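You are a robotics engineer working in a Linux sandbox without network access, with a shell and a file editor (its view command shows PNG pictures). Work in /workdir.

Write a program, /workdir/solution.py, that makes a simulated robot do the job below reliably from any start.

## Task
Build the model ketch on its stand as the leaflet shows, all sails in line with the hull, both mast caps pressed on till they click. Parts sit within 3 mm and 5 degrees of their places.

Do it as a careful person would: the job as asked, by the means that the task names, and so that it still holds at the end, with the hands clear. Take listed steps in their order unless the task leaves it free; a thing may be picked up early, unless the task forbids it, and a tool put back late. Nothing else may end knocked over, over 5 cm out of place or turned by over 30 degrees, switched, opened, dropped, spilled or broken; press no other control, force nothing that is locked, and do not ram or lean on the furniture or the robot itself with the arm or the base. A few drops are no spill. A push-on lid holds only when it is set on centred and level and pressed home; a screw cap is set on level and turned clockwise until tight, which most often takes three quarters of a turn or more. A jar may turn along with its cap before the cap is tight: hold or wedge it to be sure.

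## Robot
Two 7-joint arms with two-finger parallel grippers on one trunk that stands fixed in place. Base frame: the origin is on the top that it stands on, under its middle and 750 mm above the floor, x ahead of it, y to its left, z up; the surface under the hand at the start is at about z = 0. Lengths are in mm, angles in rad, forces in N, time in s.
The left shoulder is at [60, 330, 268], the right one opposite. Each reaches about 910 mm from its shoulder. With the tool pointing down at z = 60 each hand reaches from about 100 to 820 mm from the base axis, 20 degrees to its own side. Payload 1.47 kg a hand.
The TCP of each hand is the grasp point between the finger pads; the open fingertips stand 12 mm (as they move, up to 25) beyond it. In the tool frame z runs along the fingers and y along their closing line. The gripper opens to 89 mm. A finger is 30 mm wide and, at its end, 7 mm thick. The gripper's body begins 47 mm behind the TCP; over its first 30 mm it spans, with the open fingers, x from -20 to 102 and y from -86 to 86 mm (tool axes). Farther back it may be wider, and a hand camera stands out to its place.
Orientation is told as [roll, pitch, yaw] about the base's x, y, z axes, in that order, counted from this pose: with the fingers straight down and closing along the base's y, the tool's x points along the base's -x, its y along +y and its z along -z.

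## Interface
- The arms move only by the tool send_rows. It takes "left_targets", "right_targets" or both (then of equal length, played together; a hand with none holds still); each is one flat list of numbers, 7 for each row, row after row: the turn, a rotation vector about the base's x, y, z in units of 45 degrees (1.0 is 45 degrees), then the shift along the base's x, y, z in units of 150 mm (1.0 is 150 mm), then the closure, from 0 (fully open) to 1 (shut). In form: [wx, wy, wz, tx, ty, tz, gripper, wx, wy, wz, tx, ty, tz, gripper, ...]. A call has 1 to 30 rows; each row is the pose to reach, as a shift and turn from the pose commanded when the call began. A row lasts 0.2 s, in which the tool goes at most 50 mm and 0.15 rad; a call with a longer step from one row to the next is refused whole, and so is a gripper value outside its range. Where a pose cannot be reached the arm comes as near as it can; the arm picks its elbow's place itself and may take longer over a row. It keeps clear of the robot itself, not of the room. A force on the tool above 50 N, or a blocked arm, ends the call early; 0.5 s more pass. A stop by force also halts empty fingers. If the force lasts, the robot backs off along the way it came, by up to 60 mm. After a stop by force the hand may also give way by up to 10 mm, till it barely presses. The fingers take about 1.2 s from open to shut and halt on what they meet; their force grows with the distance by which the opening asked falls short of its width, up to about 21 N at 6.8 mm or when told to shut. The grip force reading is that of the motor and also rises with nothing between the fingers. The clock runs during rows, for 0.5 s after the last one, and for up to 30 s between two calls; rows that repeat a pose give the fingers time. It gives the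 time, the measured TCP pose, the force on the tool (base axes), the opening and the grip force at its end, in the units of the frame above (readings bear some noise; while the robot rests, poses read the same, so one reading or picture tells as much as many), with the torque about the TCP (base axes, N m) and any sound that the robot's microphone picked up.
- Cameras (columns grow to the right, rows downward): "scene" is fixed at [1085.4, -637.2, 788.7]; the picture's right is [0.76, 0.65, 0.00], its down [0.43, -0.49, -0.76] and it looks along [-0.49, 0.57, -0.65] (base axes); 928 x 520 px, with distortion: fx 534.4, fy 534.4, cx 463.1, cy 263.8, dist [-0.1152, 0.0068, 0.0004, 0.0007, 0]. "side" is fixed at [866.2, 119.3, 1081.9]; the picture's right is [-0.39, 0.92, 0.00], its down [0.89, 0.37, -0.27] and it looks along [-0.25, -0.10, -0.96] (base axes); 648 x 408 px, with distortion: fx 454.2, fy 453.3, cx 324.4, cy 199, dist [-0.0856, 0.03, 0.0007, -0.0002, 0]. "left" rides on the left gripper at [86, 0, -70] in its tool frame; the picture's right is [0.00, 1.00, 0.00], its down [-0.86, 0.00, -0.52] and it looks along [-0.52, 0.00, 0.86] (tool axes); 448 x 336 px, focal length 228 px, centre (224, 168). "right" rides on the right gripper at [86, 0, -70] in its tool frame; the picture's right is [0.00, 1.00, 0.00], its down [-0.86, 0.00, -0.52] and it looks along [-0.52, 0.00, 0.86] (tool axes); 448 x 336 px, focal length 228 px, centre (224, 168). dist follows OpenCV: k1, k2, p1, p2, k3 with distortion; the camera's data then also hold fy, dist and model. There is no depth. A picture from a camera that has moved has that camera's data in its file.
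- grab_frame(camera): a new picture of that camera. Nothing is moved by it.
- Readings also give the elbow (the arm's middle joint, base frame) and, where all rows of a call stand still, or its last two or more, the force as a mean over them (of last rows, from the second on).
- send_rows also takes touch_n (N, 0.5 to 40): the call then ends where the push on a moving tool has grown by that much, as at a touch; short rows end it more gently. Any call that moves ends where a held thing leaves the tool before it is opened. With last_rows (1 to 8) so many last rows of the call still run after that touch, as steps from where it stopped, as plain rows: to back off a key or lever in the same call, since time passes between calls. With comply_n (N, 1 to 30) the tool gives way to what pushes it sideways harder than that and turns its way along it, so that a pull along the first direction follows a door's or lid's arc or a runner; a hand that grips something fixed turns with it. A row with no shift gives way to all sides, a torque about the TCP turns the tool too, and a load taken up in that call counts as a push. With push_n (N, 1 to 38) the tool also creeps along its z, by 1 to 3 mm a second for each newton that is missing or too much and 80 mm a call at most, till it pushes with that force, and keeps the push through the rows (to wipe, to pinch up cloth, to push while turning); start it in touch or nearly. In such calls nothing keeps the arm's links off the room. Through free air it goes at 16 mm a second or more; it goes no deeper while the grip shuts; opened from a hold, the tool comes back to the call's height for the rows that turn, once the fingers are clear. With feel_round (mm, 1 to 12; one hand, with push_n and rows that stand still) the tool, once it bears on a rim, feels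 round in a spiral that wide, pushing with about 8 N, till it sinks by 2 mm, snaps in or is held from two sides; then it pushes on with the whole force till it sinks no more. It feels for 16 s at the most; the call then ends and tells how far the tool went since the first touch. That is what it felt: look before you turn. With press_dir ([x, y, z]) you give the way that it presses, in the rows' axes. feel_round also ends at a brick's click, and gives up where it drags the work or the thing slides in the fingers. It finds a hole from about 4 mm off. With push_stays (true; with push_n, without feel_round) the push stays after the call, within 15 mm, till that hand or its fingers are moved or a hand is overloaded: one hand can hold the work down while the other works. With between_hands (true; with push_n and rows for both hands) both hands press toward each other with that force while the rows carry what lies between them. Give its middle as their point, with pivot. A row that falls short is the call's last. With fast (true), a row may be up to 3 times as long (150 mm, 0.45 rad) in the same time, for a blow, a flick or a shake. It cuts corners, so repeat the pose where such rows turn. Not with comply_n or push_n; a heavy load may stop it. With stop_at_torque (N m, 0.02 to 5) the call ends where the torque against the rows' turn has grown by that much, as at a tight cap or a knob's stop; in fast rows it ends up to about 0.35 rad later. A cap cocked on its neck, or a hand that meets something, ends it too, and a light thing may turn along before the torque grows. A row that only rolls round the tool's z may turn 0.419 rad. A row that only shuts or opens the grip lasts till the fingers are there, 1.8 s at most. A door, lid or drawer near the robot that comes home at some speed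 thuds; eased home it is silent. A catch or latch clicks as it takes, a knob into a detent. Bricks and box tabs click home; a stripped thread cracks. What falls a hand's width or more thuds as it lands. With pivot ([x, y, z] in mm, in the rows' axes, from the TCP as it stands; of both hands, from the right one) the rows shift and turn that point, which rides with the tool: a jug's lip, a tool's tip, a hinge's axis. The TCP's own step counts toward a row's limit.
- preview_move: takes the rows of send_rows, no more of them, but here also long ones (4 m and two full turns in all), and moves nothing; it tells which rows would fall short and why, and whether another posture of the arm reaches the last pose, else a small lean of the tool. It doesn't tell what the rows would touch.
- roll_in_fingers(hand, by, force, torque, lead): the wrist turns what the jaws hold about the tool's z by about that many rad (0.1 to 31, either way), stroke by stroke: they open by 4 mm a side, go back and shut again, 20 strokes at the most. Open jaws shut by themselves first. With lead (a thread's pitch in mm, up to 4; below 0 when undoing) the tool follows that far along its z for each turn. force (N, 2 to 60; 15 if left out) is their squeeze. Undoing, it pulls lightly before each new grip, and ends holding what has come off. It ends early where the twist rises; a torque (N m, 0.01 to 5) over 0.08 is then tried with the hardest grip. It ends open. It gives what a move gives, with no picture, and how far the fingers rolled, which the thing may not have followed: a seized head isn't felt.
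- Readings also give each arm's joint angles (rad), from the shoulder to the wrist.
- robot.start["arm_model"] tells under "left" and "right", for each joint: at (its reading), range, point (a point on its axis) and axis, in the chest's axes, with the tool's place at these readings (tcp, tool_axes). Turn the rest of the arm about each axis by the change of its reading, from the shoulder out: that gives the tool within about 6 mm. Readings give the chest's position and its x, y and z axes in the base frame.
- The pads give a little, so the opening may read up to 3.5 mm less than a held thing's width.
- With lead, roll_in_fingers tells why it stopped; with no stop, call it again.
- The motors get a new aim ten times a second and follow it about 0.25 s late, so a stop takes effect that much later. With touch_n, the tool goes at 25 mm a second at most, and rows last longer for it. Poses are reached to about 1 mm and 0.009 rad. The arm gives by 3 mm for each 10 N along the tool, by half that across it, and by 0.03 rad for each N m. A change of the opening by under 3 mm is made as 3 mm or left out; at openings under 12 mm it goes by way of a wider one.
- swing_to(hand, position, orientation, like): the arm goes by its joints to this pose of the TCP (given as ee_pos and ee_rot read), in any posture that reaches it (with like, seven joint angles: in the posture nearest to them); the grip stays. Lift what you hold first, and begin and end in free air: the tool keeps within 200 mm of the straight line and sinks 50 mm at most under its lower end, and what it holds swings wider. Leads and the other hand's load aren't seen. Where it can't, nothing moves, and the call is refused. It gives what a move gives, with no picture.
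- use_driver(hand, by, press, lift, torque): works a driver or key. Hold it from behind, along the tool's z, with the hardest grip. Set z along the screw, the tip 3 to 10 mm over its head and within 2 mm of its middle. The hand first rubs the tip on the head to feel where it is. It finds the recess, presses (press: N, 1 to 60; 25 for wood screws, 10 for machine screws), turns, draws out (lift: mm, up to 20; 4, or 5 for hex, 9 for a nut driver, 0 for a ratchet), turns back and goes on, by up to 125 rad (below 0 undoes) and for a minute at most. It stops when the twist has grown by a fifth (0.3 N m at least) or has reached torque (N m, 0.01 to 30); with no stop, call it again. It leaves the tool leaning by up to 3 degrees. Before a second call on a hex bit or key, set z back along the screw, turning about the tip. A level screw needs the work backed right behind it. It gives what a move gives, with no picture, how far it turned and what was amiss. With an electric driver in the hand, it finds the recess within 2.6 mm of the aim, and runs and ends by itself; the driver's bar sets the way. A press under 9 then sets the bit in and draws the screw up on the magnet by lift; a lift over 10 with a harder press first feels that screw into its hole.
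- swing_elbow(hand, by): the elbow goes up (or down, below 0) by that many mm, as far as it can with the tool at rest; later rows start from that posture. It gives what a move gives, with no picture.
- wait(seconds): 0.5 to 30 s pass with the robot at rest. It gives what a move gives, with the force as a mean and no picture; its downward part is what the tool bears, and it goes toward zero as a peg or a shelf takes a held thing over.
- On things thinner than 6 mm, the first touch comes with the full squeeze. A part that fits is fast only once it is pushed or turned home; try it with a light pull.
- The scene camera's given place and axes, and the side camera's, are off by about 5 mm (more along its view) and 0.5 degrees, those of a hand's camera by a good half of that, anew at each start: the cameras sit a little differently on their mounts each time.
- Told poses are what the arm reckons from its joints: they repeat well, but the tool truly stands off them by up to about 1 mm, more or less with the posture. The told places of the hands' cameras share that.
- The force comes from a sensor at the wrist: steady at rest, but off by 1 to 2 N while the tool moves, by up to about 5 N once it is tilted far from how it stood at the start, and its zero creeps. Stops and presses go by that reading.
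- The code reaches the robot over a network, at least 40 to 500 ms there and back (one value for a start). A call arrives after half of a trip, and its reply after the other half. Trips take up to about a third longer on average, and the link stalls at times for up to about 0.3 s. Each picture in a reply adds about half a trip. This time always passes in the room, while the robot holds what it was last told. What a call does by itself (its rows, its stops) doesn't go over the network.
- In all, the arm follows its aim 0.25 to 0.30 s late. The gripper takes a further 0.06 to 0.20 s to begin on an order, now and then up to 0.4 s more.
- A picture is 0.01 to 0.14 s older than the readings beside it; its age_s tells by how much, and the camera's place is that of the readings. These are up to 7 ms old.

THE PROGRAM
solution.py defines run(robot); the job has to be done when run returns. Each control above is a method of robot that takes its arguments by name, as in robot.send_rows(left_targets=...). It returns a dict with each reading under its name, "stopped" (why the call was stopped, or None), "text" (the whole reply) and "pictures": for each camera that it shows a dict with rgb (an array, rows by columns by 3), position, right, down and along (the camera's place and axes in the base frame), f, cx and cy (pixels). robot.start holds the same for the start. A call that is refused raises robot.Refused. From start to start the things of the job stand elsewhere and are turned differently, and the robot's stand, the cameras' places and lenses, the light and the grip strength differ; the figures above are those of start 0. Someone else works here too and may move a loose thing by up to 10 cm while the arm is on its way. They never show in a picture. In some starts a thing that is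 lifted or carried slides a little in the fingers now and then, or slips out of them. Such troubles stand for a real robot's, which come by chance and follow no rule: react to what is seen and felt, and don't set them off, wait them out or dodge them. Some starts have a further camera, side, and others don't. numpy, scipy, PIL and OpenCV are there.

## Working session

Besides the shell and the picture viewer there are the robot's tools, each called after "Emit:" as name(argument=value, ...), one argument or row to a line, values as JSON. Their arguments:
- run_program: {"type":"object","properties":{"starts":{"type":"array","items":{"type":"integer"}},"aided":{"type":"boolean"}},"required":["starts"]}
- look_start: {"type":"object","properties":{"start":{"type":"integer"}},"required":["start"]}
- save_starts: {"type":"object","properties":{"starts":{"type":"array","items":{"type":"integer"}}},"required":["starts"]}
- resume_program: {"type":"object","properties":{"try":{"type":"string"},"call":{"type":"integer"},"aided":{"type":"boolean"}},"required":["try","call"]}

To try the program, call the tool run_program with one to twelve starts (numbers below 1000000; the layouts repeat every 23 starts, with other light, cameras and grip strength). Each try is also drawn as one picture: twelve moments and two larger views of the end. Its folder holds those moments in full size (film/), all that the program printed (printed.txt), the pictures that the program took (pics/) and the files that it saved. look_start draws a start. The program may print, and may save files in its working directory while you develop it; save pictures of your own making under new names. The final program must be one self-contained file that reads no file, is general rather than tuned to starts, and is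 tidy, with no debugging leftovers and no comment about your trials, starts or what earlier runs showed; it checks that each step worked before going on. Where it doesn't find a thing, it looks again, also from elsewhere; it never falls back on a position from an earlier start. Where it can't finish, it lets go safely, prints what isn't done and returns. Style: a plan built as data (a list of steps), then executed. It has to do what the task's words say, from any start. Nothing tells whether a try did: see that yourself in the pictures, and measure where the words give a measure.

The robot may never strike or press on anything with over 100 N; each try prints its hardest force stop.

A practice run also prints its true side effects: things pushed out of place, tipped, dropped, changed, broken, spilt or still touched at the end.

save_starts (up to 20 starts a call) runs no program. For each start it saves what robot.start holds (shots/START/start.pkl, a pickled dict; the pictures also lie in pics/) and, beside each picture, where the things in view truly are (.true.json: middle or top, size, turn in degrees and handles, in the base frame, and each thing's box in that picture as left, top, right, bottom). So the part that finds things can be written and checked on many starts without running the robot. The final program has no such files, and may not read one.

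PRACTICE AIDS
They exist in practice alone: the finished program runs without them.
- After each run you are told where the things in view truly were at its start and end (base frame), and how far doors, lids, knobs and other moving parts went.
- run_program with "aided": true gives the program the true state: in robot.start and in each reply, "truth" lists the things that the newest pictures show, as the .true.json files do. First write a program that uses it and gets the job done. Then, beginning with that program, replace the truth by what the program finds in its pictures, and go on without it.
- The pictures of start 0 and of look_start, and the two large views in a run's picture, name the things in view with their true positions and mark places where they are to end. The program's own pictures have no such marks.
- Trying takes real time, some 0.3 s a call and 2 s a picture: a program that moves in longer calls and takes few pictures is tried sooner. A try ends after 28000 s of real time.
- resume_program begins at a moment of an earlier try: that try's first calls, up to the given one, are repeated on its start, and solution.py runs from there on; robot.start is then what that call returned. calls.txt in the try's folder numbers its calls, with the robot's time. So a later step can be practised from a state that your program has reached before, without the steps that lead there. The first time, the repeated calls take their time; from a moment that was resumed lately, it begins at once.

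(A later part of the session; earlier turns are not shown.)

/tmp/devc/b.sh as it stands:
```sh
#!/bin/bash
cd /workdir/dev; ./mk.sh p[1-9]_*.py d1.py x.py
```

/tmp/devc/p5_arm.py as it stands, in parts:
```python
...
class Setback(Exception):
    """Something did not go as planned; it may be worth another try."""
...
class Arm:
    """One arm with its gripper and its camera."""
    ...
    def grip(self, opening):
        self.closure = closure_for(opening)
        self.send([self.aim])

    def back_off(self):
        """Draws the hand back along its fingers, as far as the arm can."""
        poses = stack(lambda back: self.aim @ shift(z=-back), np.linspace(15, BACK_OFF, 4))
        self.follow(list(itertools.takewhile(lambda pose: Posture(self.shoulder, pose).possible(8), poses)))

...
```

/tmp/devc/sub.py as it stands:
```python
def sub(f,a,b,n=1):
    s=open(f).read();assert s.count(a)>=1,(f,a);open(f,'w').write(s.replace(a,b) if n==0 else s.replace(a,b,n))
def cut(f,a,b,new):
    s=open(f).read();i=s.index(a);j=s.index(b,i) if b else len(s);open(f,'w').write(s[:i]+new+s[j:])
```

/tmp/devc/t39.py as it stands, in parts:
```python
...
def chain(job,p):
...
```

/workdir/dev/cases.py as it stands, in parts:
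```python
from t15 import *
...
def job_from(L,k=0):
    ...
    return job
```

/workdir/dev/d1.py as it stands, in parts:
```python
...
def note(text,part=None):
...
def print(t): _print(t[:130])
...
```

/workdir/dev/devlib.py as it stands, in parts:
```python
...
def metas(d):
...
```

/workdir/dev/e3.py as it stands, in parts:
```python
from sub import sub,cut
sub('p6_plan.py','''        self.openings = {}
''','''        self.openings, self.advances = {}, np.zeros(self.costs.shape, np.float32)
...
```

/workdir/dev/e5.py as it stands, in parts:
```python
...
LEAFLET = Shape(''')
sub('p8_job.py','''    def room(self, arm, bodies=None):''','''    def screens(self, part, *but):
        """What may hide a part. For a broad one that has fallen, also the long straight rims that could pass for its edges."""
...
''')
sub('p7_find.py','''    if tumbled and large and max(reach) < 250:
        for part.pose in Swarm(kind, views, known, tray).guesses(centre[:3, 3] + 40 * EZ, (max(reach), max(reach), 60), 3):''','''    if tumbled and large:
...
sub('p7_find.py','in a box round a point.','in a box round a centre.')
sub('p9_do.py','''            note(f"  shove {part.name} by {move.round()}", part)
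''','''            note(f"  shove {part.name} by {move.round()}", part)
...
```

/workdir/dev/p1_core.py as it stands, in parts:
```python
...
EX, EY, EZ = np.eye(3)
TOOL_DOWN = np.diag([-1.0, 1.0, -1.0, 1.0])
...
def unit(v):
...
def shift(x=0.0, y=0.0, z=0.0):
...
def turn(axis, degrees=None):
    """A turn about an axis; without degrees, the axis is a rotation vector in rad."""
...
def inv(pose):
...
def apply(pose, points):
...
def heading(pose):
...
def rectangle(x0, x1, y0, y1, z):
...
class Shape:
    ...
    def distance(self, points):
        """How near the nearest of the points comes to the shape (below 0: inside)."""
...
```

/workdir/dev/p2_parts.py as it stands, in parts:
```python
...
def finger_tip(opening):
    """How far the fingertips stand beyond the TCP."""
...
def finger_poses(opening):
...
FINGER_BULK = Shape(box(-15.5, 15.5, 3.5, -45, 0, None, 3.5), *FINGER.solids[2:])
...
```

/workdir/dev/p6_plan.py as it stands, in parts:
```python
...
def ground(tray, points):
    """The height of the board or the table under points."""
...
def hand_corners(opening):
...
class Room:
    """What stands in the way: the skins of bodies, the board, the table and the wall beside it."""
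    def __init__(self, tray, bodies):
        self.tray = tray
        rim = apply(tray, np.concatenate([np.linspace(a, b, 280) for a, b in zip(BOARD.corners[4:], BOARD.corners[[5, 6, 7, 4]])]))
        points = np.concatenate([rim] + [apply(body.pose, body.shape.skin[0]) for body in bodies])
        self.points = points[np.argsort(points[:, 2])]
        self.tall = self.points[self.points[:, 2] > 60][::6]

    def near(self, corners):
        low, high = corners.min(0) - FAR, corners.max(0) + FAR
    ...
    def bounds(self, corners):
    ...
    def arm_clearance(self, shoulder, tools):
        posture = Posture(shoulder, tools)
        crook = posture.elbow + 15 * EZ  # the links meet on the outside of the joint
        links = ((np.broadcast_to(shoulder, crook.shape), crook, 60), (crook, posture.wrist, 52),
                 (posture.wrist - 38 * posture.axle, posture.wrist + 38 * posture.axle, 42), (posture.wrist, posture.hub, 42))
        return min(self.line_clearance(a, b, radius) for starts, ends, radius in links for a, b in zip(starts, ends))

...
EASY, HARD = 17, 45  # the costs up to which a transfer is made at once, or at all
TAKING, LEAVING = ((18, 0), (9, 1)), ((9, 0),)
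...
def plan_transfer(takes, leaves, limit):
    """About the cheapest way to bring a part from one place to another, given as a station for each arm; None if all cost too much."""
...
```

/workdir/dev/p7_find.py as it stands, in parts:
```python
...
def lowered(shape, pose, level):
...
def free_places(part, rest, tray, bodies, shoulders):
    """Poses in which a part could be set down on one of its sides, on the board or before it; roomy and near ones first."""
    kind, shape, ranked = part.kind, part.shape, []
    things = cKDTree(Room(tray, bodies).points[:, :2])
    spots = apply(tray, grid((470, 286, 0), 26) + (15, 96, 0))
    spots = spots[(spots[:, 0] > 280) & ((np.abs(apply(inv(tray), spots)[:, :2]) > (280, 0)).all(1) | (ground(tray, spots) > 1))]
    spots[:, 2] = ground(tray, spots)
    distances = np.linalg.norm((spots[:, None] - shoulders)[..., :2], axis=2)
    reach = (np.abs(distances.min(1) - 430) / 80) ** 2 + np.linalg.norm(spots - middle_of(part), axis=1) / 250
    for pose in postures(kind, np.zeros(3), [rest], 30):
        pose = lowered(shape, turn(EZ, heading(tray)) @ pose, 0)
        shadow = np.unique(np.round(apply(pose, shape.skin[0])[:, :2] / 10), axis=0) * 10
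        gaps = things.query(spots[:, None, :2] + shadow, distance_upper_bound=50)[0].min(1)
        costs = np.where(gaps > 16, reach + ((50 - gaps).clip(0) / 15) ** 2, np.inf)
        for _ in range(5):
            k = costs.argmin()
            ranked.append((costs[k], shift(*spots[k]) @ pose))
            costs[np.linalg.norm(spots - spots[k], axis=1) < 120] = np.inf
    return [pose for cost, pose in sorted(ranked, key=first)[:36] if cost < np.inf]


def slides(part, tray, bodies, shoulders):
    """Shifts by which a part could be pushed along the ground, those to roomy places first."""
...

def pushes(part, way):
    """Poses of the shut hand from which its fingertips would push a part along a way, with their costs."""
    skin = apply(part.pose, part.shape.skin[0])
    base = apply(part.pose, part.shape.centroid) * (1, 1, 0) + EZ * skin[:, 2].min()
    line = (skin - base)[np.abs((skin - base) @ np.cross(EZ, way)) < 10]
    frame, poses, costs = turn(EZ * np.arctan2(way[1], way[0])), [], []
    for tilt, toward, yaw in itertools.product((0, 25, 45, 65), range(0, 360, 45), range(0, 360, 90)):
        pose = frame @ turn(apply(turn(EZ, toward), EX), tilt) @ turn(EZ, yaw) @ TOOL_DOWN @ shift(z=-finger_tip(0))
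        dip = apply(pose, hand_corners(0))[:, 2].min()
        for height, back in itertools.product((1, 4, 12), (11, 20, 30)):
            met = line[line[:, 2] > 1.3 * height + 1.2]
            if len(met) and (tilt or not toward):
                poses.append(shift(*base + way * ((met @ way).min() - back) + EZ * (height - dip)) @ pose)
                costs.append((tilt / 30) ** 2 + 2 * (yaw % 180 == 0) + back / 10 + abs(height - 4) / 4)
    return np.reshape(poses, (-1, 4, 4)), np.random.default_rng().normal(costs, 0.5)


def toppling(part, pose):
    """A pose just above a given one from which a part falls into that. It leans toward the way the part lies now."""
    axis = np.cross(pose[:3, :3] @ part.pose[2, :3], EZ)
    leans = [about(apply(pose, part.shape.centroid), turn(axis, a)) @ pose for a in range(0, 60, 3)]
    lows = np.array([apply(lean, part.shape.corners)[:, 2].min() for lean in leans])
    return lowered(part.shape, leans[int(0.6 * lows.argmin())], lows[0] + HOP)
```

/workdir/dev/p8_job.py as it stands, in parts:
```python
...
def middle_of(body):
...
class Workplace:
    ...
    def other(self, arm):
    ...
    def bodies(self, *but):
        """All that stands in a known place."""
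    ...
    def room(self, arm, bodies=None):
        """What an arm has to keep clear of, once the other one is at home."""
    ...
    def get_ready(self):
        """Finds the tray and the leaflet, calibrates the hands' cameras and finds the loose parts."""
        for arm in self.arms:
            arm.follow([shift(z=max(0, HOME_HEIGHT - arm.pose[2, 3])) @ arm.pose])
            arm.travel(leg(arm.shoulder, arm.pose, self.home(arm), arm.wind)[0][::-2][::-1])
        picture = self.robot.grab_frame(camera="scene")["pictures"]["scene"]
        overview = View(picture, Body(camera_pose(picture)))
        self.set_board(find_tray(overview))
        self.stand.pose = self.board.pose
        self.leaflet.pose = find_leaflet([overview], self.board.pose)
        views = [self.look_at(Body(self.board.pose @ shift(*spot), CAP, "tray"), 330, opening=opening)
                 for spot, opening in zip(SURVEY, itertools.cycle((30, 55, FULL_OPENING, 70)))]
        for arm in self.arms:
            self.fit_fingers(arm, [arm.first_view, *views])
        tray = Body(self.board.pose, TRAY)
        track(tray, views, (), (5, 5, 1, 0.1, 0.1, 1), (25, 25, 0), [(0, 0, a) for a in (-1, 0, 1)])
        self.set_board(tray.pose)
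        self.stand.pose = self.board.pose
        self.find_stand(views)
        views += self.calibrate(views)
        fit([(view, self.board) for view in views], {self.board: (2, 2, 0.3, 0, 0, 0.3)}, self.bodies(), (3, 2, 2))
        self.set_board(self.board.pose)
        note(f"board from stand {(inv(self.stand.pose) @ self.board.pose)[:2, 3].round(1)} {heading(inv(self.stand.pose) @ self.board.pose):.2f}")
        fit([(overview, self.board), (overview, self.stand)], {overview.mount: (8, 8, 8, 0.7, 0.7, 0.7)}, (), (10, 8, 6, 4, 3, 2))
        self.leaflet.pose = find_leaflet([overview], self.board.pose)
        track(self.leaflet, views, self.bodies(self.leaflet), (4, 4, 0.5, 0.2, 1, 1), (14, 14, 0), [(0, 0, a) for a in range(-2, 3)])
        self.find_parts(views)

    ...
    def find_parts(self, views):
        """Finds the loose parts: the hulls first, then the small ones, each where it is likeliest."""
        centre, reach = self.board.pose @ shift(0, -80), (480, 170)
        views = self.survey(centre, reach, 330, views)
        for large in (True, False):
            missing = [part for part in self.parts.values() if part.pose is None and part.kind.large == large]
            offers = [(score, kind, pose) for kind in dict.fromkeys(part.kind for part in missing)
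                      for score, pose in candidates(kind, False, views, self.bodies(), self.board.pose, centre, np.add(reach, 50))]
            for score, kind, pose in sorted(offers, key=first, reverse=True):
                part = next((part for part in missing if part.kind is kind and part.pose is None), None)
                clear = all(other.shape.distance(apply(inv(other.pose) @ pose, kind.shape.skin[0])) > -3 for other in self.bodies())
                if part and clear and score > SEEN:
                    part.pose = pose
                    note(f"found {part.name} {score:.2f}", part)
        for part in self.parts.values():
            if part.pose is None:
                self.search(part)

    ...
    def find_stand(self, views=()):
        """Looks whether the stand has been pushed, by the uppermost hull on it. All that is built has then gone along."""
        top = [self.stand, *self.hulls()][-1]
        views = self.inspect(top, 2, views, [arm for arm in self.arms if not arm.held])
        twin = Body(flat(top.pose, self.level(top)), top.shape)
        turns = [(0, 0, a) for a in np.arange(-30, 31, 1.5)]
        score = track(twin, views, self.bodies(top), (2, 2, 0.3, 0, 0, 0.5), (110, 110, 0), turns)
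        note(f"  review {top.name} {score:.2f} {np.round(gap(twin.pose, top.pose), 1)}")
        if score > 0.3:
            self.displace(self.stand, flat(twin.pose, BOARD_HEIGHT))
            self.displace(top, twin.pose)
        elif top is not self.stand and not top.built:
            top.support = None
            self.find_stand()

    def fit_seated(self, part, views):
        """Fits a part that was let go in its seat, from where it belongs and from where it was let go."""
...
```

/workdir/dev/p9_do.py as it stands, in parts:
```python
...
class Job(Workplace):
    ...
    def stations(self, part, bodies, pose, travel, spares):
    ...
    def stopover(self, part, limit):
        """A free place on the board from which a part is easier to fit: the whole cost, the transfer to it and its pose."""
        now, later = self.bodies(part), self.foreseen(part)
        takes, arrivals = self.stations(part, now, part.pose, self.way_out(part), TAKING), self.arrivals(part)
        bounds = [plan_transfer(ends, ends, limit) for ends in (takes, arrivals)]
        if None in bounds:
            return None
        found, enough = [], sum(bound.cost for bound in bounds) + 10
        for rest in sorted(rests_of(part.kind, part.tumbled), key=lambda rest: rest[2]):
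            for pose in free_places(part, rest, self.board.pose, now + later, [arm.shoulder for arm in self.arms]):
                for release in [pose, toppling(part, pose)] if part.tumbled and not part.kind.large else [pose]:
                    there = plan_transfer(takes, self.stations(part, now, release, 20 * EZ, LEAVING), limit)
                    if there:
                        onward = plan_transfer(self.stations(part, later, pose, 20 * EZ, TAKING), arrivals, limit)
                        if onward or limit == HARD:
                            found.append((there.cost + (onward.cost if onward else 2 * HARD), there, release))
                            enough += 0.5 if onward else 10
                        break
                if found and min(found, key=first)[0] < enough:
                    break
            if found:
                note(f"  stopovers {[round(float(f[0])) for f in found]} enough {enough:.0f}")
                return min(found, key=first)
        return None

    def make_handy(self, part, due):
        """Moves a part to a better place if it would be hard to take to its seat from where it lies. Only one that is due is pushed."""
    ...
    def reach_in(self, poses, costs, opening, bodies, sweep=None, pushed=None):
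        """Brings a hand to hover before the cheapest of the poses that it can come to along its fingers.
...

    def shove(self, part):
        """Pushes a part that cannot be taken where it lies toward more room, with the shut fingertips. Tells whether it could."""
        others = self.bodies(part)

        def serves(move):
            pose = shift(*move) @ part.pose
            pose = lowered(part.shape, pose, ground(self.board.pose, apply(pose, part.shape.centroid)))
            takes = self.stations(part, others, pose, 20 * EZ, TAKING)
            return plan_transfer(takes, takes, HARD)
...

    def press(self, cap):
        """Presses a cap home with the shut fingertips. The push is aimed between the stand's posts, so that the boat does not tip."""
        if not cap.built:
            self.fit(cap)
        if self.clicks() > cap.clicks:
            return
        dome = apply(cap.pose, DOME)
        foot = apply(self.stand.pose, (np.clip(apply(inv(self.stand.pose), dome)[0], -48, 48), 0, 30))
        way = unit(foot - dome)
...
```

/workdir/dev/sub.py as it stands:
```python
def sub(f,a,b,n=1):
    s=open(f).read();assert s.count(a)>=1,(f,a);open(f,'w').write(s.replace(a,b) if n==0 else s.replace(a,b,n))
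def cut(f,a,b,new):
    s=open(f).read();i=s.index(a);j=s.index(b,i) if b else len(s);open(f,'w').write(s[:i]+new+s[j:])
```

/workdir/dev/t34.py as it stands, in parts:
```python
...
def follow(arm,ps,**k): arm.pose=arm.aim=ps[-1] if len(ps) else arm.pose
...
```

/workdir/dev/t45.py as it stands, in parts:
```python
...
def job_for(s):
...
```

```bash
cd /workdir/dev; cp -r /workdir/dev /workdir/dev_bak6 2>/dev/null; python - <<'E'
from sub import sub,cut
sub('p6_plan.py','''        self.tall = self.points[self.points[:, 2] > 60][::6]
''','''        tall = self.points[self.points[:, 2] > 60]
        self.tall = tall[np.sort(np.unique(tall // 10 @ (1, 1e3, 1e6), return_index=True)[1])]
''')
sub('p6_plan.py','''        links = ((np.broadcast_to(shoulder, crook.shape), crook, 60), (crook, posture.wrist, 52),
''','''        upper = posture.elbow - shoulder
        bulge = shoulder + 42 * np.sign(shoulder[1]) * unit(np.cross(upper, EZ))  # the shoulder's housing, on the inner side
        links = ((np.broadcast_to(shoulder, crook.shape), crook, 52), (bulge + 0.2 * upper, bulge + 0.4 * upper, 48), (crook, posture.wrist, 52),
''')
sub('p8_job.py','''                clear = all(other.shape.distance(apply(inv(other.pose) @ pose, kind.shape.skin[0])) > -3 for other in self.bodies())
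''','''                points = apply(pose, np.r_[kind.shape.skin[0], [kind.shape.centroid]])
                clear = all(other.shape.distance(apply(inv(other.pose), points)) > -3 for other in self.bodies())
''')
cut('p7_find.py','def pushes(','def toppling(','''def tiptoe(turned):
    """A pose of the shut hand that has its fingertips over the origin, and their lowest corner level with it."""
    pose = turned @ TOOL_DOWN @ shift(z=-finger_tip(0))
    return shift(z=-min(apply(pose @ finger, FINGER_BULK.corners)[:, 2].min() for finger in finger_poses(0))) @ pose


def foot_of(part):
    return apply(part.pose, part.shape.centroid) * (1, 1, 0) + EZ * apply(part.pose, part.shape.corners)[:, 2].min()


def straddles(part):
    """Poses of the hand in which its fingers would shut on a part anyhow, with their costs."""
    corners, poses, costs = apply(part.pose, part.shape.corners), [], []
    for yaw, lean in itertools.product(range(0, 360, 15), (0, -20, 20, -40, 40)):
        pose = shift(*foot_of(part)) @ tiptoe(turn(EZ, yaw) @ turn(EY, lean))
        for height, aside in itertools.product((3, 6), (0, -5, 5, -10, 10)):
            poses.append(shift(z=height) @ pose @ shift(x=aside))
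            costs.append((lean / 25) ** 2 + (aside / 7) ** 2 + height + np.ptp(corners @ pose[:3, 1]) / 4)
    return np.array(poses), np.random.default_rng().normal(costs, 0.5)


def pushes(part, way):
    """Poses of the shut hand from which its fingertips would push a part along a way, with their costs."""
    skin, poses, costs = apply(part.pose, part.shape.skin[0]) - foot_of(part), [], []
    line, frame = skin[np.abs(skin @ np.cross(EZ, way)) < 10], turn(EZ * np.arctan2(way[1], way[0]))
    for tilt, toward, yaw in itertools.product((0, 25, 45), range(0, 360, 45), range(0, 360, 90)):
        pose = shift(*foot_of(part)) @ tiptoe(frame @ turn(apply(turn(EZ, toward), EX), tilt) @ turn(EZ, yaw))
        for height, back in itertools.product((1, 4, 12), (11, 20, 30)):
            met = line[line[:, 2] > 1.3 * height + 1.2]
            if len(met) and (tilt or not toward):
                poses.append(shift(*way * ((met @ way).min() - back) + EZ * height) @ pose)
                costs.append((tilt / 30) ** 2 + 2 * (yaw % 180 == 0) + back / 10 + abs(height - 4) / 4)
    return np.reshape(poses, (-1, 4, 4)), np.random.default_rng().normal(costs, 0.5)


''')
cut('p9_do.py','    def shove(','    def press(','''    def drag(self, part, move):
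        """Shuts the fingers on a small part just as it lies, and slides it by a shift."""
        opening = 2 * part.shape.radius + 8
        arm, pose = self.reach_in(*straddles(part), opening, self.bodies(), move, part)
        arm.follow([pose], touch_n=3)
        arm.grip(0)
        note(f"  drag {part.name} by {move.round()} opening {arm.opening}", part)
        start = arm.pose
        arm.follow([shift(*move + EZ) @ arm.aim], touch_n=6)
        part.pose, part.support = shift(*(arm.pose - start)[:2, 3]) @ part.pose, None
        arm.grip(opening)
        arm.back_off()

    def push(self, part, move):
        """Pushes a part by a shift with the shut fingertips."""
        poses, costs = pushes(part, unit(move))
        sweep = move + 10 * unit(move)
        arm, pose = self.reach_in(shift(z=2.5) @ poses, costs, 0, self.bodies(), sweep, part)
        note(f"  shove {part.name} by {move.round()}", part)
        arm.follow([pose], touch_n=3)
        if self.room(arm).bounds(apply(pose, hand_corners(0))) < 5:
            arm.follow([shift(z=-6) @ pose], step=0.7, touch_n=1.5)
            arm.follow([shift(z=0.8) @ arm.pose])
        else:
            arm.follow([shift(z=-2.5) @ pose])
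        start = arm.aim
        arm.follow([shift(*sweep) @ start], touch_n=6)
        part.pose, part.support = shift(*(arm.pose - start)[:3, 3] - 5 * unit(move)) @ part.pose, None
        arm.follow([shift(*EZ - 4 * unit(move)) @ arm.aim])
        arm.back_off()

    def shove(self, part):
        """Slides a part that cannot be taken where it lies toward more room. Tells whether it could."""
        others = self.bodies(part)

        def serves(move):
            pose = shift(*move) @ part.pose
            pose = lowered(part.shape, pose, ground(self.board.pose, apply(pose, part.shape.centroid)))
            takes = self.stations(part, others, pose, 20 * EZ, TAKING)
            return plan_transfer(takes, takes, HARD)

        moves = slides(part, self.board.pose, others, [arm.shoulder for arm in self.arms])
        for move in itertools.chain(filter(serves, moves), moves):
            for slide in [self.push] if part.kind.large else [self.drag, self.push]:
                with suppress(NoWay):
                    slide(part, move)
                    return True
        return False

''')
E
python t67.py | head -16; cat t45.py; cat t34.py
```

```text
563 send_ [ 509. -344.  111.] [ 142. -333.  554.] [ 142. -329.  554.] span 384 cl 20 [0.1, -0.8, -0.3] 
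564 send_ [ 556. -290.   75.] [ 324. -252.  382.] [ 318. -233.  381.] span 610 cl -2 [0.1, 0.2, 0.3] 
565 send_ [ 553. -287.   86.] [ 324. -248.  378.] [ 318. -228.  377.] span 615 cl -3 [0.6, 0.0, 0.5] stopped in row 2 (right hand): the arm w
566 send_ [ 563. -270.  116.] [ 325. -240.  371.] [ 319. -224.  369.] span 628 cl -6 [0.8, -0.1, -0.3] stopped in row 3 (right hand): the arm w
591 send_ [ 556. -290.   73.] [ 324. -252.  381.] [ 315. -223.  378.] span 611 cl -2 [0.8, -0.1, 0.1] 
592 send_ [ 563. -282.   72.] [ 339. -239.  321.] [ 331. -219.  318.] span 638 cl -24 [0.8, 0.6, -0.2] stopped in row 2 (right hand): the arm w
617 send_ [ 556. -290.   73.] [ 323. -251.  382.] [ 311. -212.  376.] span 609 cl -1 [1.2, 0.7, 0.4] 
618 swing [ 556. -290.   74.] [ 323. -251.  383.] [ 313. -218.  378.] span 609 cl -1 [0.6, 0.6, 0.0] 
619 send_ [ 563. -283.   69.] [ 338. -238.  324.] [ 329. -214.  320.] span 636 cl -23 [0.8, 0.8, 0.1] 
620 send_ [ 562. -283.   69.] [ 338. -238.  324.] [ 329. -214.  320.] span 636 cl -24 [0.5, 0.4, 0.2] 
622 send_ [ 553. -291.   62.] [ 335. -242.  341.] [ 324. -212.  337.] span 627 cl -17 [0.8, 0.8, 0.0] 
623 send_ [ 525. -319.   38.] [ 327. -256.  376.] [ 313. -211.  370.] span 595 cl -3 [0.9, 0.7, 0.0] 
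624 send_ [ 525. -319.   38.] [ 327. -256.  376.] [ 313. -211.  370.] span 595 cl -3 [0.8, 0.7, 0.1] 
626 send_ [ 525. -319.   38.] [ 327. -256.  376.] [ 313. -211.  370.] span 595 cl -3 [0.7, 0.6, 0.0] 
627 send_ [ 525. -319.   38.] [ 327. -256.  376.] [ 313. -211.  370.] span 595 cl -3 [0.6, 0.4, 0.0] 
[  60.1 -329.9  268.1] [284.44 -23.16   1.42] 1821 20.0
"offline dry run of the whole plan from the truth files"
from t15 import *
import devlib,json
def T(s):
    out={}
    for f in sorted(glob.glob('/workdir/shots/%d/*.true.json'%s)+glob.glob('/workdir/shots/%d/*/*.true.json'%s)):
        t=json.load(open(f));t=t if isinstance(t,list) else t.get('things',t)
        for x in t:
            if 'centre' in x: out.setdefault(x['name'],x)
    return out
def job_for(s):
    class R: start=pickle.load(open('../shots/%d/start.pkl'%s,'rb'))
    job=Job(R());t=T(s);m=t['long mast']['centre']
    job.set_board(shift(m[0]-25,m[1]-410,11)@turn(EZ,90));job.stand.pose=job.board.pose
    pic=R.start['pictures']['scene'];job.leaflet.pose=find_leaflet([View(pic,Body(camera_pose(pic)))],job.board.pose)
    for a in job.arms: a.pose=a.aim=job.home(a);a.wind=float(Posture(a.shoulder,a.pose).wind)
    for n in ('red hull','blue hull','cask','hatch','dinghy','cabin','lifebuoy','main cap'):
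        p=job.parts[n];x=t[TN.get(n,n)];c=np.array(x['centre'],float)
        pose=shift(*c)@turn(EZ,x['yaw'])@(turn(EY,90) if x['tilt']>80 else np.eye(4))@shift(*-p.shape.middle)
        p.pose=lowered(p.shape,pose,ground(job.board.pose,c))
        if 5<x['tilt']<80:
            L=leaning(job.board.pose,p.shape,pose)
            if L: p.pose=min(L,key=lambda q:abs(angle(q[:3,2],EZ)-x['tilt']))
    return job
row=[]
devlib.note=lambda t,p=None: None
Job.locate=lambda s,p:None
def fly(job,arm,goal,what):
    try: route(arm,goal,job.room(arm))
    except NoWay: row.append('NOWAY(%s)'%what)
    arm.pose=arm.aim=goal;arm.wind=float(Posture(arm.shoulder,goal).wind)
def take(s,p,t):
    arm=t.arm;p.pose=p.pose@t.first;tool=p.pose@t.grasp;o=s.other(arm);o.pose=o.aim=s.home(o);o.wind=float(Posture(o.shoulder,o.pose).wind)
    arm.opening=t.opening;fly(s,arm,tool@shift(z=-BACK_OFF),'to '+p.name)
    arm.pose=arm.aim=shift(*s.way_out(p))@tool;arm.opening=t.pinch.width
    p.pose,p.support,arm.held,p.handy=inv(t.grasp),None,p,False
def lay(s,arm,pose,tr,sup):
    p=arm.held;fly(s,arm,shift(z=20+25*p.kind.large)@pose@inv(p.pose),'lay '+p.name)
    arm.pose=arm.aim=pose@inv(p.pose)@shift(z=-BACK_OFF);arm.held=None;p.pose=pose;p.support=sup
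    row.append('%s>%s'%(p.name[:5],middle_of(p)[:2].round().astype(int)))
Job.shove=lambda s,p:row.append('SHOVE(%s)'%p.name)
Job.take=take;Job.lay=lay
if __name__=='__main__':
  for s in map(int,sys.argv[1:]):
    job=job_for(s);t0=time.time();row.clear()
    for p in job.parts.values():
        if p.pose is None: continue
        for o in job.parts.values():
            if not o.built and not o.handy and o.pose is not None: job.make_handy(o,o is p)
        tr=job.direct(p)
        if not tr or tr.cost>13: row.append('[%s %s]'%(p.name,tr and '%.0f'%tr.cost))
        if tr:
            take(job,p,tr);a=tr.arm;k=p.kind
            fly(job,a,shift(z=10)@job.goal(p)@shift(*np.subtract(k.berth,np.multiply(k.way,k.entry+3)))@tr.last@inv(p.pose),'put '+p.name)
            a.pose=a.aim=job.goal(p)@tr.last@inv(p.pose)@shift(z=-BACK_OFF);a.held=None
        p.pose=job.goal(p);p.built=True;p.support='seat'
    print(s,*row,'%.0fs'%(time.time()-t0),flush=True)
"offline: recovery planning after a drop: t34.py RUNS names reps seed"
from t45 import *
import t15,devlib
dice=np.random.default_rng(int(sys.argv[4]))
quiet=lambda *a:None
for g in (devlib.__dict__,Job.stopover.__globals__): g['note']=quiet
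def dropped(run,n,r):
    job=job_for(int(run));p=job.parts[n]
    for o in job.parts.values():
        if o is p: break
        o.pose=job.goal(o);o.built=True;o.support='seat'
    if p.pose is None: p.pose=job.parts['main cap'].pose
    a,b=middle_of(p),job.goal(p)[:3,3]
    for _ in range(400):
        spot=(a+(b-a)*dice.uniform(0,1)**2+dice.normal(0,45,3))*(1,1,0)
        pose=shift(*spot)@turn(EZ,dice.uniform(0,360))@align(r,-EZ)@shift(*-p.shape.middle)
        levels=ground(job.board.pose,apply(pose,p.shape.corners));p.pose=lowered(p.shape,pose,levels.max())
        if np.ptp(levels)==0 and all(p.shape.distance(apply(inv(p.pose)@b.pose,b.shape.skin[0]))>1.5 for b in job.bodies(p)): break
    p.support='ground';p.tumbled=True
    return job,p
def settle(job,p,pose): pose=levelled(p.kind,pose);p.pose=lowered(p.shape,pose,ground(job.board.pose,apply(pose,p.shape.centroid)));p.support='ground'
def follow(arm,ps,**k): arm.pose=arm.aim=ps[-1] if len(ps) else arm.pose
Arm.follow=follow
def move(job,arm,goal,opening=None): arm.pose=arm.aim=goal
Job.move=move
if __name__=='__main__':
 runs=sys.argv[1].split(',')
 for n in sys.argv[2].split(','):
  for r in rests_of(KINDS[n],True):
    row=[]
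    for rep in range(int(sys.argv[3])):
        job,p=dropped(runs[dice.integers(len(runs))],n,r);t0=time.time();steps=[];at=middle_of(p)-job.board.pose[:3,3]
        def locate(part):
            if part.support is None: steps.append('S ');settle(job,p,p.pose)
        job.locate=locate
        job.take=lambda part,t:steps.append('%.0f'%t.cost)
        def lay(arm,pose,*a): settle(job,p,pose);steps.append('>%.0f '%angle(pose[:3,2],EZ))
        job.lay=lay
        job.make_handy(p);locate(p);d=job.direct(p);R=None if d else job.relay(p)
        row.append(''.join(steps)+('d%.0f'%d.cost if d else 'R'+'+'.join('%.0f'%t.cost for t in R[0]) if R else 'FAIL@%d,%d'%tuple(at[:2]))+'(%ds)'%(time.time()-t0))
    print(n,r.round(1),' | '.join(row),flush=True)
```

```bash
cd /workdir/dev; python - <<'E'
from sub import sub,cut
sub('p6_plan.py','np.unique(tall // 10 @ (1, 1e3, 1e6), return','np.unique((tall // 10) @ (1, 1e3, 1e6), return')
sub('p7_find.py','''    pose = turned @ TOOL_DOWN @ shift(z=-finger_tip(0))
    return shift(z=-min(apply(pose @ finger, FINGER_BULK.corners)[:, 2].min() for finger in finger_poses(0))) @ pose
''','''    pose = turned @ TOOL_DOWN @ shift(z=-finger_tip(0))
    return shift(z=-apply(pose, rectangle(-15.5, 15.5, -7, 7, finger_tip(0)))[:, 2].min()) @ pose
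''')
sub('p7_find.py','itertools.product((0, 25, 45), range(0, 360, 45)','itertools.product((0, 25, 45, 65), range(0, 360, 45)')
E
ls ../shots; export OMP_NUM_THREADS=1 OPENBLAS_NUM_THREADS=1; (timeout 560 python t45.py 5 6 0 1 2 3 4 7 8 10 11 > /tmp/a.txt 2>&1 &); timeout 560 python t45.py 12 14 15 16 17 18 19 20 21 22 > /tmp/b.txt 2>&1; sleep 20; cat /tmp/a.txt /tmp/b.txt | cut -c1-250
```

```text
0
1
10
11
12
14
15
16
17
18
19
2
20
21
22
23
24
28
29
3
32
33
4
5
55
6
7
8
9
5 red h>[ 450 -516] blue >[450 342] cask>[528 368] lifeb>[ 372 -568] main >[372 186] [bowsprit 14] [main cap 14] 87s
12 dingh>[ 560 -284] [main cap 13] 49s
14 dingh>[510 108] [main cap 14] 54s
15 blue >[ 350 -618] dingh>[ 480 -306] main >[480 110] [main cap 13] 74s
16 [main cap 14] 39s
17 main >[510 108] [main cap 13] 70s
18 main >[480 160] [main cap 14] 70s
19 main >[480 210] [main cap 15] 90s
```

```bash
cd /workdir/dev; cat /tmp/a.txt; export OMP_NUM_THREADS=1 OPENBLAS_NUM_THREADS=1; cat > t68.py <<'E'
from t45 import *
import cProfile,pstats
job=job_for(int(sys.argv[1]))
def nt(t,p=None): print(t,'%.0fs'%(time.time()-t0),flush=True)
Job.stopover.__globals__['note']=nt
t0=time.time()
pr=cProfile.Profile();pr.enable()
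import signal
def stop(*a): raise KeyboardInterrupt
signal.signal(signal.SIGALRM,stop);signal.alarm(int(sys.argv[2]))
try:
  for o in job.parts.values():
    if o.pose is not None: job.make_handy(o,False)
except KeyboardInterrupt: pass
pr.disable();print(row);pstats.Stats(pr).sort_stats('cumtime').print_stats(18)
E
timeout 200 python t68.py 6 150 | cut -c1-150
```

```text
5 red h>[ 450 -516] blue >[450 342] cask>[528 368] lifeb>[ 372 -568] main >[372 186] [bowsprit 14] [main cap 14] 87s
  handy? red hull 0 2s
  handy? blue hull 0 2s
  handy? rudder 5 4s
  handy? bowsprit 9 5s
  handy? cask None 11s
  stopovers [97, 97, 100, 97, 97, 97, 97, 97] enough 101 34s
  handy? cask None 49s
  stopovers [95, 95, 98, 95, 97, 98, 98, 95] enough 97 76s
  handy? cask None 91s
  stopovers [95, 95, 98, 95, 97, 98, 98, 95] enough 97 119s
  handy? cask None 135s
['cask>[ 510 -334]', 'cask>[ 510 -334]', 'cask>[ 510 -334]']
         43501535 function calls (43124465 primitive calls) in 149.998 seconds

   Ordered by: cumulative time
   List reduced from 320 to 18 due to restriction <18>

   ncalls  tottime  percall  cumtime  percall filename:lineno(function)
        4    0.009    0.002  223.604   55.901 /workdir/dev/p9_do.py:43(stopover)
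    65259    1.621    0.000   83.808    0.001 /workdir/dev/p6_plan.py:231(examine)
       90    0.422    0.005   80.497    0.894 /workdir/dev/p6_plan.py:282(plan_transfer)
      109    0.003    0.000   60.052    0.551 /workdir/dev/p9_do.py:17(stations)
   146719    0.425    0.000   59.808    0.000 /workdir/dev/p6_plan.py:40(hand_clearance)
      217    9.352    0.043   43.846    0.202 /workdir/dev/p6_plan.py:205(__init__)
   218841    6.767    0.000   39.733    0.000 /workdir/dev/p6_plan.py:60(hand_distance)
    26500    8.664    0.000   34.694    0.001 /workdir/dev/p5_arm.py:21(__init__)
   355917   12.743    0.000   32.651    0.000 /workdir/dev/p1_core.py:232(distance)
  3682984   28.999    0.000   28.999    0.000 {method 'reduce' of 'numpy.ufunc' objects}
       12    0.001    0.000   28.824    2.402 /workdir/dev/p9_do.py:37(direct)
        3    0.000    0.000   27.233    9.078 /workdir/dev/p9_do.py:40(relay)
   146776   24.200    0.000   26.130    0.000 /workdir/dev/p6_plan.py:27(near)
1192351/828761    0.271    0.000   24.456    0.000 {built-in method builtins.min}
        3    0.000    0.000   23.944    7.981 /workdir/dev/p6_plan.py:358(plan_relay)
       51    0.098    0.002   23.943    0.469 /workdir/dev/p6_plan.py:317(choices)
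       27    0.000    0.000   18.456    0.684 /workdir/dev/p6_plan.py:365(onward)
    16100    0.158    0.000   17.969    0.001 /workdir/dev/p6_plan.py:310(hand_gap)
```

```bash
cd /workdir/dev; python - <<'E'
from sub import sub,cut
sub('p9_do.py','enough += 0.5 if onward else 10\n','enough += 0.5 if onward else 10 * part.tumbled\n')
sub('p7_find.py','''    kind, shape, ranked = part.kind, part.shape, []
    things = cKDTree(Room''','''    kind, shape, ranked, dice = part.kind, part.shape, [], np.random.default_rng()
    things = cKDTree(Room''')
sub('p7_find.py','ranked.append((costs[k], shift(*spots[k]) @ pose))','ranked.append((costs[k] + dice.uniform(0, 2) * part.tumbled, shift(*spots[k]) @ pose))')
E
export OMP_NUM_THREADS=1 OPENBLAS_NUM_THREADS=1; (timeout 560 python t45.py 0 1 2 3 4 7 8 10 11 > /tmp/a.txt 2>&1 &); timeout 300 python t68.py 6 250 | cut -c1-250 | head -24
```

```text
  handy? red hull 0 2s
  handy? blue hull 0 3s
  handy? rudder 5 5s
  handy? bowsprit 9 6s
  handy? cask None 12s
  stopovers [97, 97, 100, 97, 97, 97, 97, 97, 97, 97, 97, 97, 96, 22, 96, 96, 96, 96, 96, 96, 23, 96, 96, 96, 97, 96, 96, 96, 96, 96, 97, 96, 96, 96, 96, 96] enough 22 65s
  handy? cask 16 68s
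  handy? hatch 4 68s
  handy? dinghy 9 70s
  handy? cabin 8 72s
  handy? lifebuoy 21 76s
  stopovers [18] enough 28 88s
  handy? lifebuoy 9 90s
  handy? short mast 0 93s
  handy? long mast 0 95s
  handy? small sail 2 98s
  handy? large sail 4 99s
  handy? topsail 2 101s
  handy? foresail 0 101s
  handy? main cap None 105s
  stopovers [19, 20, 20] enough 19 130s
  handy? main cap 14 133s
['cask>[ 536 -204]', 'lifeb>[ 510 -334]', 'main >[380  30]']
         50917318 function calls (50553602 primitive calls) in 132.630 seconds
```

```bash
cd /workdir/dev; python - <<'E'
from sub import sub,cut
sub('p7_find.py','''    kind, shape, ranked, dice = part.kind, part.shape, [], np.random.default_rng()
    things = cKDTree(Room(tray, bodies).points[:, :2])
''','''    kind, shape, ranked, dice, room = part.kind, part.shape, [], np.random.default_rng(), Room(tray, bodies)
    things = cKDTree(room.points[:, :2])
''')
sub('p7_find.py','''np.linalg.norm(spots - middle_of(part), axis=1) / 250
''','''np.linalg.norm(spots - middle_of(part), axis=1) / 250
    reach += ((140 - cKDTree(room.tall[:, :2]).query(spots[:, :2])[0]).clip(0) / 50) ** 2 * (not kind.large)
''')
E
export OMP_NUM_THREADS=1 OPENBLAS_NUM_THREADS=1; timeout 300 python t68.py 6 250 | cut -c1-250 | grep -B1 -A1 "stopovers"; cat /tmp/a.txt
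```

```text
  handy? cask None 11s
  stopovers [96, 23, 96, 96, 96, 96, 96, 96, 96, 96, 96, 96, 97, 97, 97, 97, 97, 97, 25, 24, 97, 97, 97, 97, 96, 22] enough 23 46s
  handy? cask 16 48s
--
  handy? lifebuoy 21 56s
  stopovers [17] enough 28 68s
  handy? lifebuoy 8 70s
--
  handy? main cap None 85s
  stopovers [95, 95, 21, 20, 18] enough 19 114s
  handy? main cap 14 116s
0 dingh>[430 132] cabin>[ 352 -518] main >[430 210] [dinghy 14] [main cap 14] 98s
1 dingh>[ 454 -518] [main cap 15] 40s
2 dingh>[482 318] cabin>[ 326 -618] 77s
```

```bash
cd /workdir/dev; head -12 ../runs/037_start78/log.txt | cut -c1-200; python -c "
import cv2,glob,numpy as np
a=cv2.imread('/workdir/runs/037_start78/pics/010_scene.png');f=sorted(glob.glob('/workdir/runs/037_start78/pics/*_scene.png'));print(f)
a=cv2.imread(f[1]);b=cv2.imread('/workdir/runs/037_start78/pics/000_side.png')
if b is not None: a=np.hstack([a,cv2.resize(b,(826,520))])
cv2.imwrite('/workdir/v/a.png',a)"; grep -h "leaflet [0-9]" ../runs/03[3-7]*/log.txt | awk '{print $5,$6}' | sort | uniq -c | head -40 | tr '\n' ';'
```

```text
[10/3 t14 c11 v0] tray 0.40 [ 550.5 -118.5   11.8]
[12/4 t14 c11 v0] leaflet 0.09 [400.5 -93.5   0. ]
[74/25 t64 c46 v8]   review stand -0.01 [0.1 0. ]
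[154/27 t167 c97 v16] offset [-0.2  0.   0.3]
[154/27 t167 c97 v16] offset [ 0.2 -0.   0. ]
[155/27 t167 c97 v16] board from stand [0.4 0.1] -0.00
[158/28 t167 c97 v16] leaflet 0.09 [408.7 -88.6  -0. ]
[213/45 t181 c105 v18] found red hull 0.68 at [ 730.1 -327.    26.8] hd 90.2 tilt 0.3 TRUE [740.0, -377.0, 30.0] 57.0 2
[213/45 t181 c105 v18] found blue hull 0.52 at [725.4 130.5  35.2] hd 90.2 tilt 0.3 TRUE [726.0, 132.0, 34.0] 90.0 0
[274/74 t181 c105 v18] found hatch 0.58 at [ 575.6 -297.8   18.5] hd 76.2 tilt 0.2 TRUE [583.0, -314.0, 18.0] -17.0 0
[274/74 t181 c105 v18] found mizzen cap 0.50 at [606.8 147.9  18.5] hd 115.4 tilt 90.0 TRUE [707.0, -93.0, 18.0] -3.0 90
[274/74 t181 c105 v18] found cabin 0.48 at [ 533.6 -320.1   25.4] hd 90.2 tilt 0.3 TRUE [539.0, -330.0, 25.0] 96.0 0
['/workdir/runs/037_start78/pics/000_scene.png', '/workdir/runs/037_start78/pics/013_scene.png', '/workdir/runs/037_start78/pics/273_scene.png']
      2 leaflet 0.09;      2 leaflet 0.12;      1 leaflet 0.32;      1 leaflet 0.35;      1 leaflet 0.36;      3 leaflet 0.37;      1 leaflet 0.38;      1 leaflet 0.40;      3 leaflet 0.41;      6 leaflet 0.42;      1 leaflet 0.43;      2 leaflet 0.44;      3 leaflet 0.45;      2 leaflet 0.46;      2 leaflet 0.47;      3 leaflet 0.48;      4 leaflet 0.49;      3 leaflet 0.50;      3 leaflet 0.51;      3 leaflet 0.52;      3 leaflet 0.53;      3 leaflet 0.54;      2 leaflet 0.56;      1 leaflet 0.57;[ WARN:0@0.009] global loadsave.cpp:275 findDecoder imread_('/workdir/runs/037_start78/pics/010_scene.png'): can't open/read file: check file path/integrity
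```

View /workdir/v/a.png

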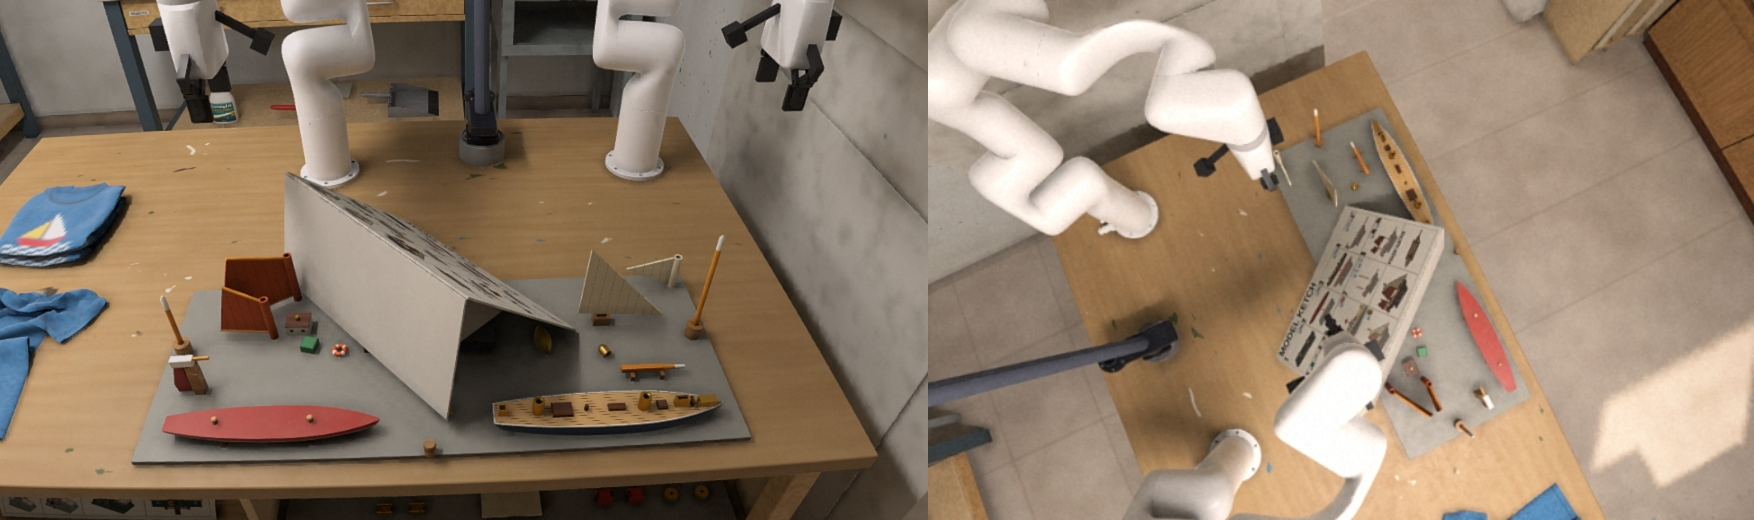

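```bash
cd /workdir/dev; python - <<'E'
from sub import sub,cut
sub('p6_plan.py',"bulge = shoulder + 42 * np.sign(shoulder[1]) * unit(np.cross(upper, EZ))  # the shoulder's housing, on the inner side","bulge = shoulder + 42 * unit(np.cross(EZ, upper))  # the shoulder's housing stands out to the left")
sub('p8_job.py','''        self.find_stand(views)
        views += self.calibrate''','''        if not self.find_stand(views):
            self.stand.pose = None
            raise Setback("the stand is covered or missing")
        views += self.calibrate''')
sub('p8_job.py','''        """Looks whether the stand has been pushed, by the uppermost hull on it. All that is built has then gone along."""''','''        """Finds the stand by the uppermost hull on it, and tells whether it could. If it was pushed, all that is built has gone along."""''')
sub('p8_job.py','''            top.support = None
            self.find_stand()
''','''            top.support = None
            return self.find_stand()
        return score > 0.3
''')
E
cat /tmp/a.txt; cat d1.py; cat xp.py
```

```text
0 dingh>[430 132] cabin>[ 352 -518] main >[430 210] [dinghy 14] [main cap 14] 98s
1 dingh>[ 454 -518] [main cap 15] 40s
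2 dingh>[482 318] cabin>[ 326 -618] 77s
3 main >[480 110] [main cap 13] 76s


# ======== development harness
import pickle, time, os, traceback, resource
cv2.setNumThreads(1)
DEV=dict(truth={},meta=[],t0=time.time(),job=None,calls=0,log=[],now=0)
TN={"red hull":"red lower hull","blue hull":"blue upper hull","cask":"water cask","hatch":"fore hatch","cabin":"deck cabin","main cap":"mast cap","mizzen cap":"mast cap"}
def note(text,part=None):
    extra=''
    if part is not None and part.pose is not None and part.carrier is None:
        extra=' at %s hd %.1f tilt %.1f'%(middle_of(part).round(1),heading(part.pose),angle(part.pose[:3,2],EZ))
        t=DEV['truth'].get(TN.get(part.name,part.name))
        if t: extra+=' TRUE %s %s %s'%(t['centre'],t['yaw'],t['tilt'])
    line='[%d/%d t%d c%d v%d] '%(time.time()-DEV['t0'],time.process_time(),DEV['now'],DEV['calls'],len(DEV['meta']))+text+extra
    open('log.txt','a').write(line+'\n')
    if text.startswith('SETBACK') and LOUD and 'dev' not in text: print(line[:110])
class Spy:
    def __init__(s,robot): s.r=robot;s.start=robot.start;s.Refused=robot.Refused;s.see(robot.start)
    def see(s,r):
        DEV['now']=r.get('time',DEV['now'])
        for t in r.get('truth',[]) or []:
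            if 'centre' in t: DEV['truth'][t['name']]=t
    def __getattr__(s,n):
        f=getattr(s.r,n)
        def call(**k):
            r=f(**k);DEV['calls']+=1;s.see(r)
            DEV['log'].append((n,{a:b for a,b in k.items() if 'targets' not in a},{a:b for a,b in r.items() if a not in ('pictures','truth','text')}))
            if r.get('heard'): note('   HEARD %s'%r['heard'])
            if r.get('stopped') and 'touch_n' not in k: note('   STOPPED %s'%r['stopped'][:90])
            return r
        return call
def state(job):
    return dict(arms=[(a.mount.pose.copy(),DEV['told'][a.side],a.shoulder,a.closure,a.offset) for a in job.arms],
        bodies={b.name:(None if b.pose is None else b.pose.copy(),b.carrier,getattr(b,'built',False),getattr(b,'support',None),getattr(b,'handy',None),getattr(b,'tumbled',None)) for b in [job.stand,job.board,job.holders,job.leaflet,*job.parts.values()]})
def look(self):
    self.settle()
    picture=self.robot.grab_frame(camera=self.side)["pictures"][self.side]
    DEV['meta'].append(0);pickle.dump(dict(side=self.side,tool=self.pose,open=self.opening,cam={k:(cv2.imencode('.png',v)[1] if k=='rgb' else v) for k,v in picture.items()},state=state(DEV['job']),truth=dict(DEV['truth'])),open('meta.pks','ab'))
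    return self.view(picture)
Arm.look=look
_init=Workplace.__init__
def init(self,robot):
    _init(self,robot);DEV['job']=self;DEV['told']={a.side:a.mount.pose.copy() for a in self.arms}
Workplace.__init__=init
LOUD=True;STOP=None;EXTRA=None
_carry=Job.carry_out
def carry(self,action,*parts):
    if STOP and (action,*[p.name for p in parts])==STOP:
        if EXTRA: EXTRA(self)
        return Setback('dev stop')
    return _carry(self,action,*parts)
_search=Workplace.search
def search(self,part,*a):
    if DEV.get('lost',0)>=LOST: raise Setback('dev: no more searching')
    try: return _search(self,part,*a)
    except Setback as e:
        DEV['lost']=DEV.get('lost',0)+('nowhere' in str(e));raise
Workplace.search=search;LOST=2
_print=print
def print(t): _print(t[:130])
Job.carry_out=carry
_run=run
def run(robot):
    try: _run(Spy(robot))
    except Exception: print(traceback.format_exc()[-500:]);note(traceback.format_exc())
    note('END rss %d MB'%(resource.getrusage(resource.RUSAGE_SELF).ru_maxrss/1024))
    pickle.dump(DEV['log'],open('calls.pkl','wb'))
# forced drops
DROPS={};dice=np.random.default_rng();TRIES=4;LOUD=False;LOST=9
_tr=Arm.travel
def travel(self,poses):
    p=self.held
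    if not(p and DROPS.get(p.name,-1)>=0): return _tr(self,poses)
    last=self.pose
    for n,q in enumerate(poses):
        DROPS[p.name]-=gap(last,q)[0];last=q
        if DROPS[p.name]<0:
            if n: _tr(self,poses[:n])
            self.held=None;self.closure=closure_for(self.opening+12);self.send([self.aim,self.aim,self.aim,self.aim,between(self.aim,q,min(1,20/max(1,gap(self.aim,q)[0]),5/max(1,gap(self.aim,q)[1])))]);self.held=p
            note('DROP %s from %s'%(p.name,self.pose[:3,3].round()));self.grip(0);return
    return _tr(self,poses)
Arm.travel=travel
def play(job,steps,drops):
    for s in steps:
        note('== %s %s'%(s.action,s.part))
        if s.part in drops and s.action=='fit': DROPS[s.part]=dice.uniform(*drops[s.part])
        t=job.carry_out(s.action,job.parts[s.part]);DROPS.clear()
        if t:
            print('FAILED %s: %s'%(s.part,t));note('FAILED %s'%s.part)
            if 'hull' in s.part or 'mast' in s.part: break
            with suppress(Setback): job.clear()
            if any(a.held for a in job.arms): break
            job.parts[s.part].handy=True
def _run(robot):
    job=Job(robot);job.carry_out('get_ready')
    todo=('red hull','blue hull','rudder','bowsprit','cask','hatch','dinghy','cabin','lifebuoy')
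    for n,p in job.parts.items(): p.handy=n not in todo
    drops={n:(0,200) for n in todo[2:]+(dice.choice(todo[:2]),)}
    play(job,[s for s in PLAN if s.part in todo and s.action=='fit'],drops)
    job.withdraw()
```

```bash
cd /workdir/dev; pkill -f t45.py; cat x.py | wc -c; ./b.sh; cat > t69.py <<'E'
from t34 import *
from cases import job_from
L=metas('/workdir/runs/037_start71/')
job=job_from(L[:237],236);p=job.parts['main cap'];p.support='ground'
Arm.grip=lambda s,o:None
Arm.back_off=lambda s:None
def nt(t,p=None): print(t,'' if p is None else middle_of(p).round(),'%.0fs'%(time.time()-t0),flush=True)
Job.stopover.__globals__['note']=nt
p0=p.pose
for i in range(3):
    t0=time.time();p.pose=p0;p.support='ground';print(job.shove(p),middle_of(p).round(),[(a.pose[:3,3].round(1),heading(a.pose)) for a in job.arms][0])
E
timeout 300 python t69.py
```

```text
0Traceback (most recent call last):
  File "/workdir/dev/t69.py", line 1, in <module>
    from t34 import *
  File "/workdir/dev/t34.py", line 4, in <module>
    dice=np.random.default_rng(int(sys.argv[4]))
                                   ~~~~~~~~^^^
IndexError: list index out of range
```

```bash
cd /workdir/dev; timeout 300 python t69.py 0 0 0 0
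```

```text
None [464. 280.   8.] (array([390., 420., 340.]), np.float64(-90.00000000000001))
None [464. 280.   8.] (array([390., 420., 340.]), np.float64(-90.00000000000001))
None [464. 280.   8.] (array([390., 420., 340.]), np.float64(-90.00000000000001))
```

```bash
cd /workdir/dev; sed -i '1i import t15;_shove=t15.Job.shove' t69.py; sed -i 's/^p0=p.pose/Job.shove=_shove;p0=p.pose/' t69.py; timeout 300 python t69.py 0 0 0 0
```

```text
    reach in left 10.8 tilt 20  2s
  drag main cap by [34. 83.  0.] opening 88.8 [464. 280.   8.] 2s
True [498. 364.   8.] (array([497. , 365.3,  35.7]), np.float64(89.99999999999999))
    reach in left 11.3 tilt 20  1s
  drag main cap by [85. 85.  0.] opening 88.8 [464. 280.   8.] 1s
True [548. 365.   8.] (array([547.5, 367. ,  35.7]), np.float64(-90.00000000000001))
    reach in left 10.7 tilt 20  1s
  drag main cap by [ 0. 90.  0.] opening 88.8 [464. 280.   8.] 1s
True [464. 370.   8.] (array([462.6, 372.1,  35.7]), np.float64(-90.00000000000001))
```

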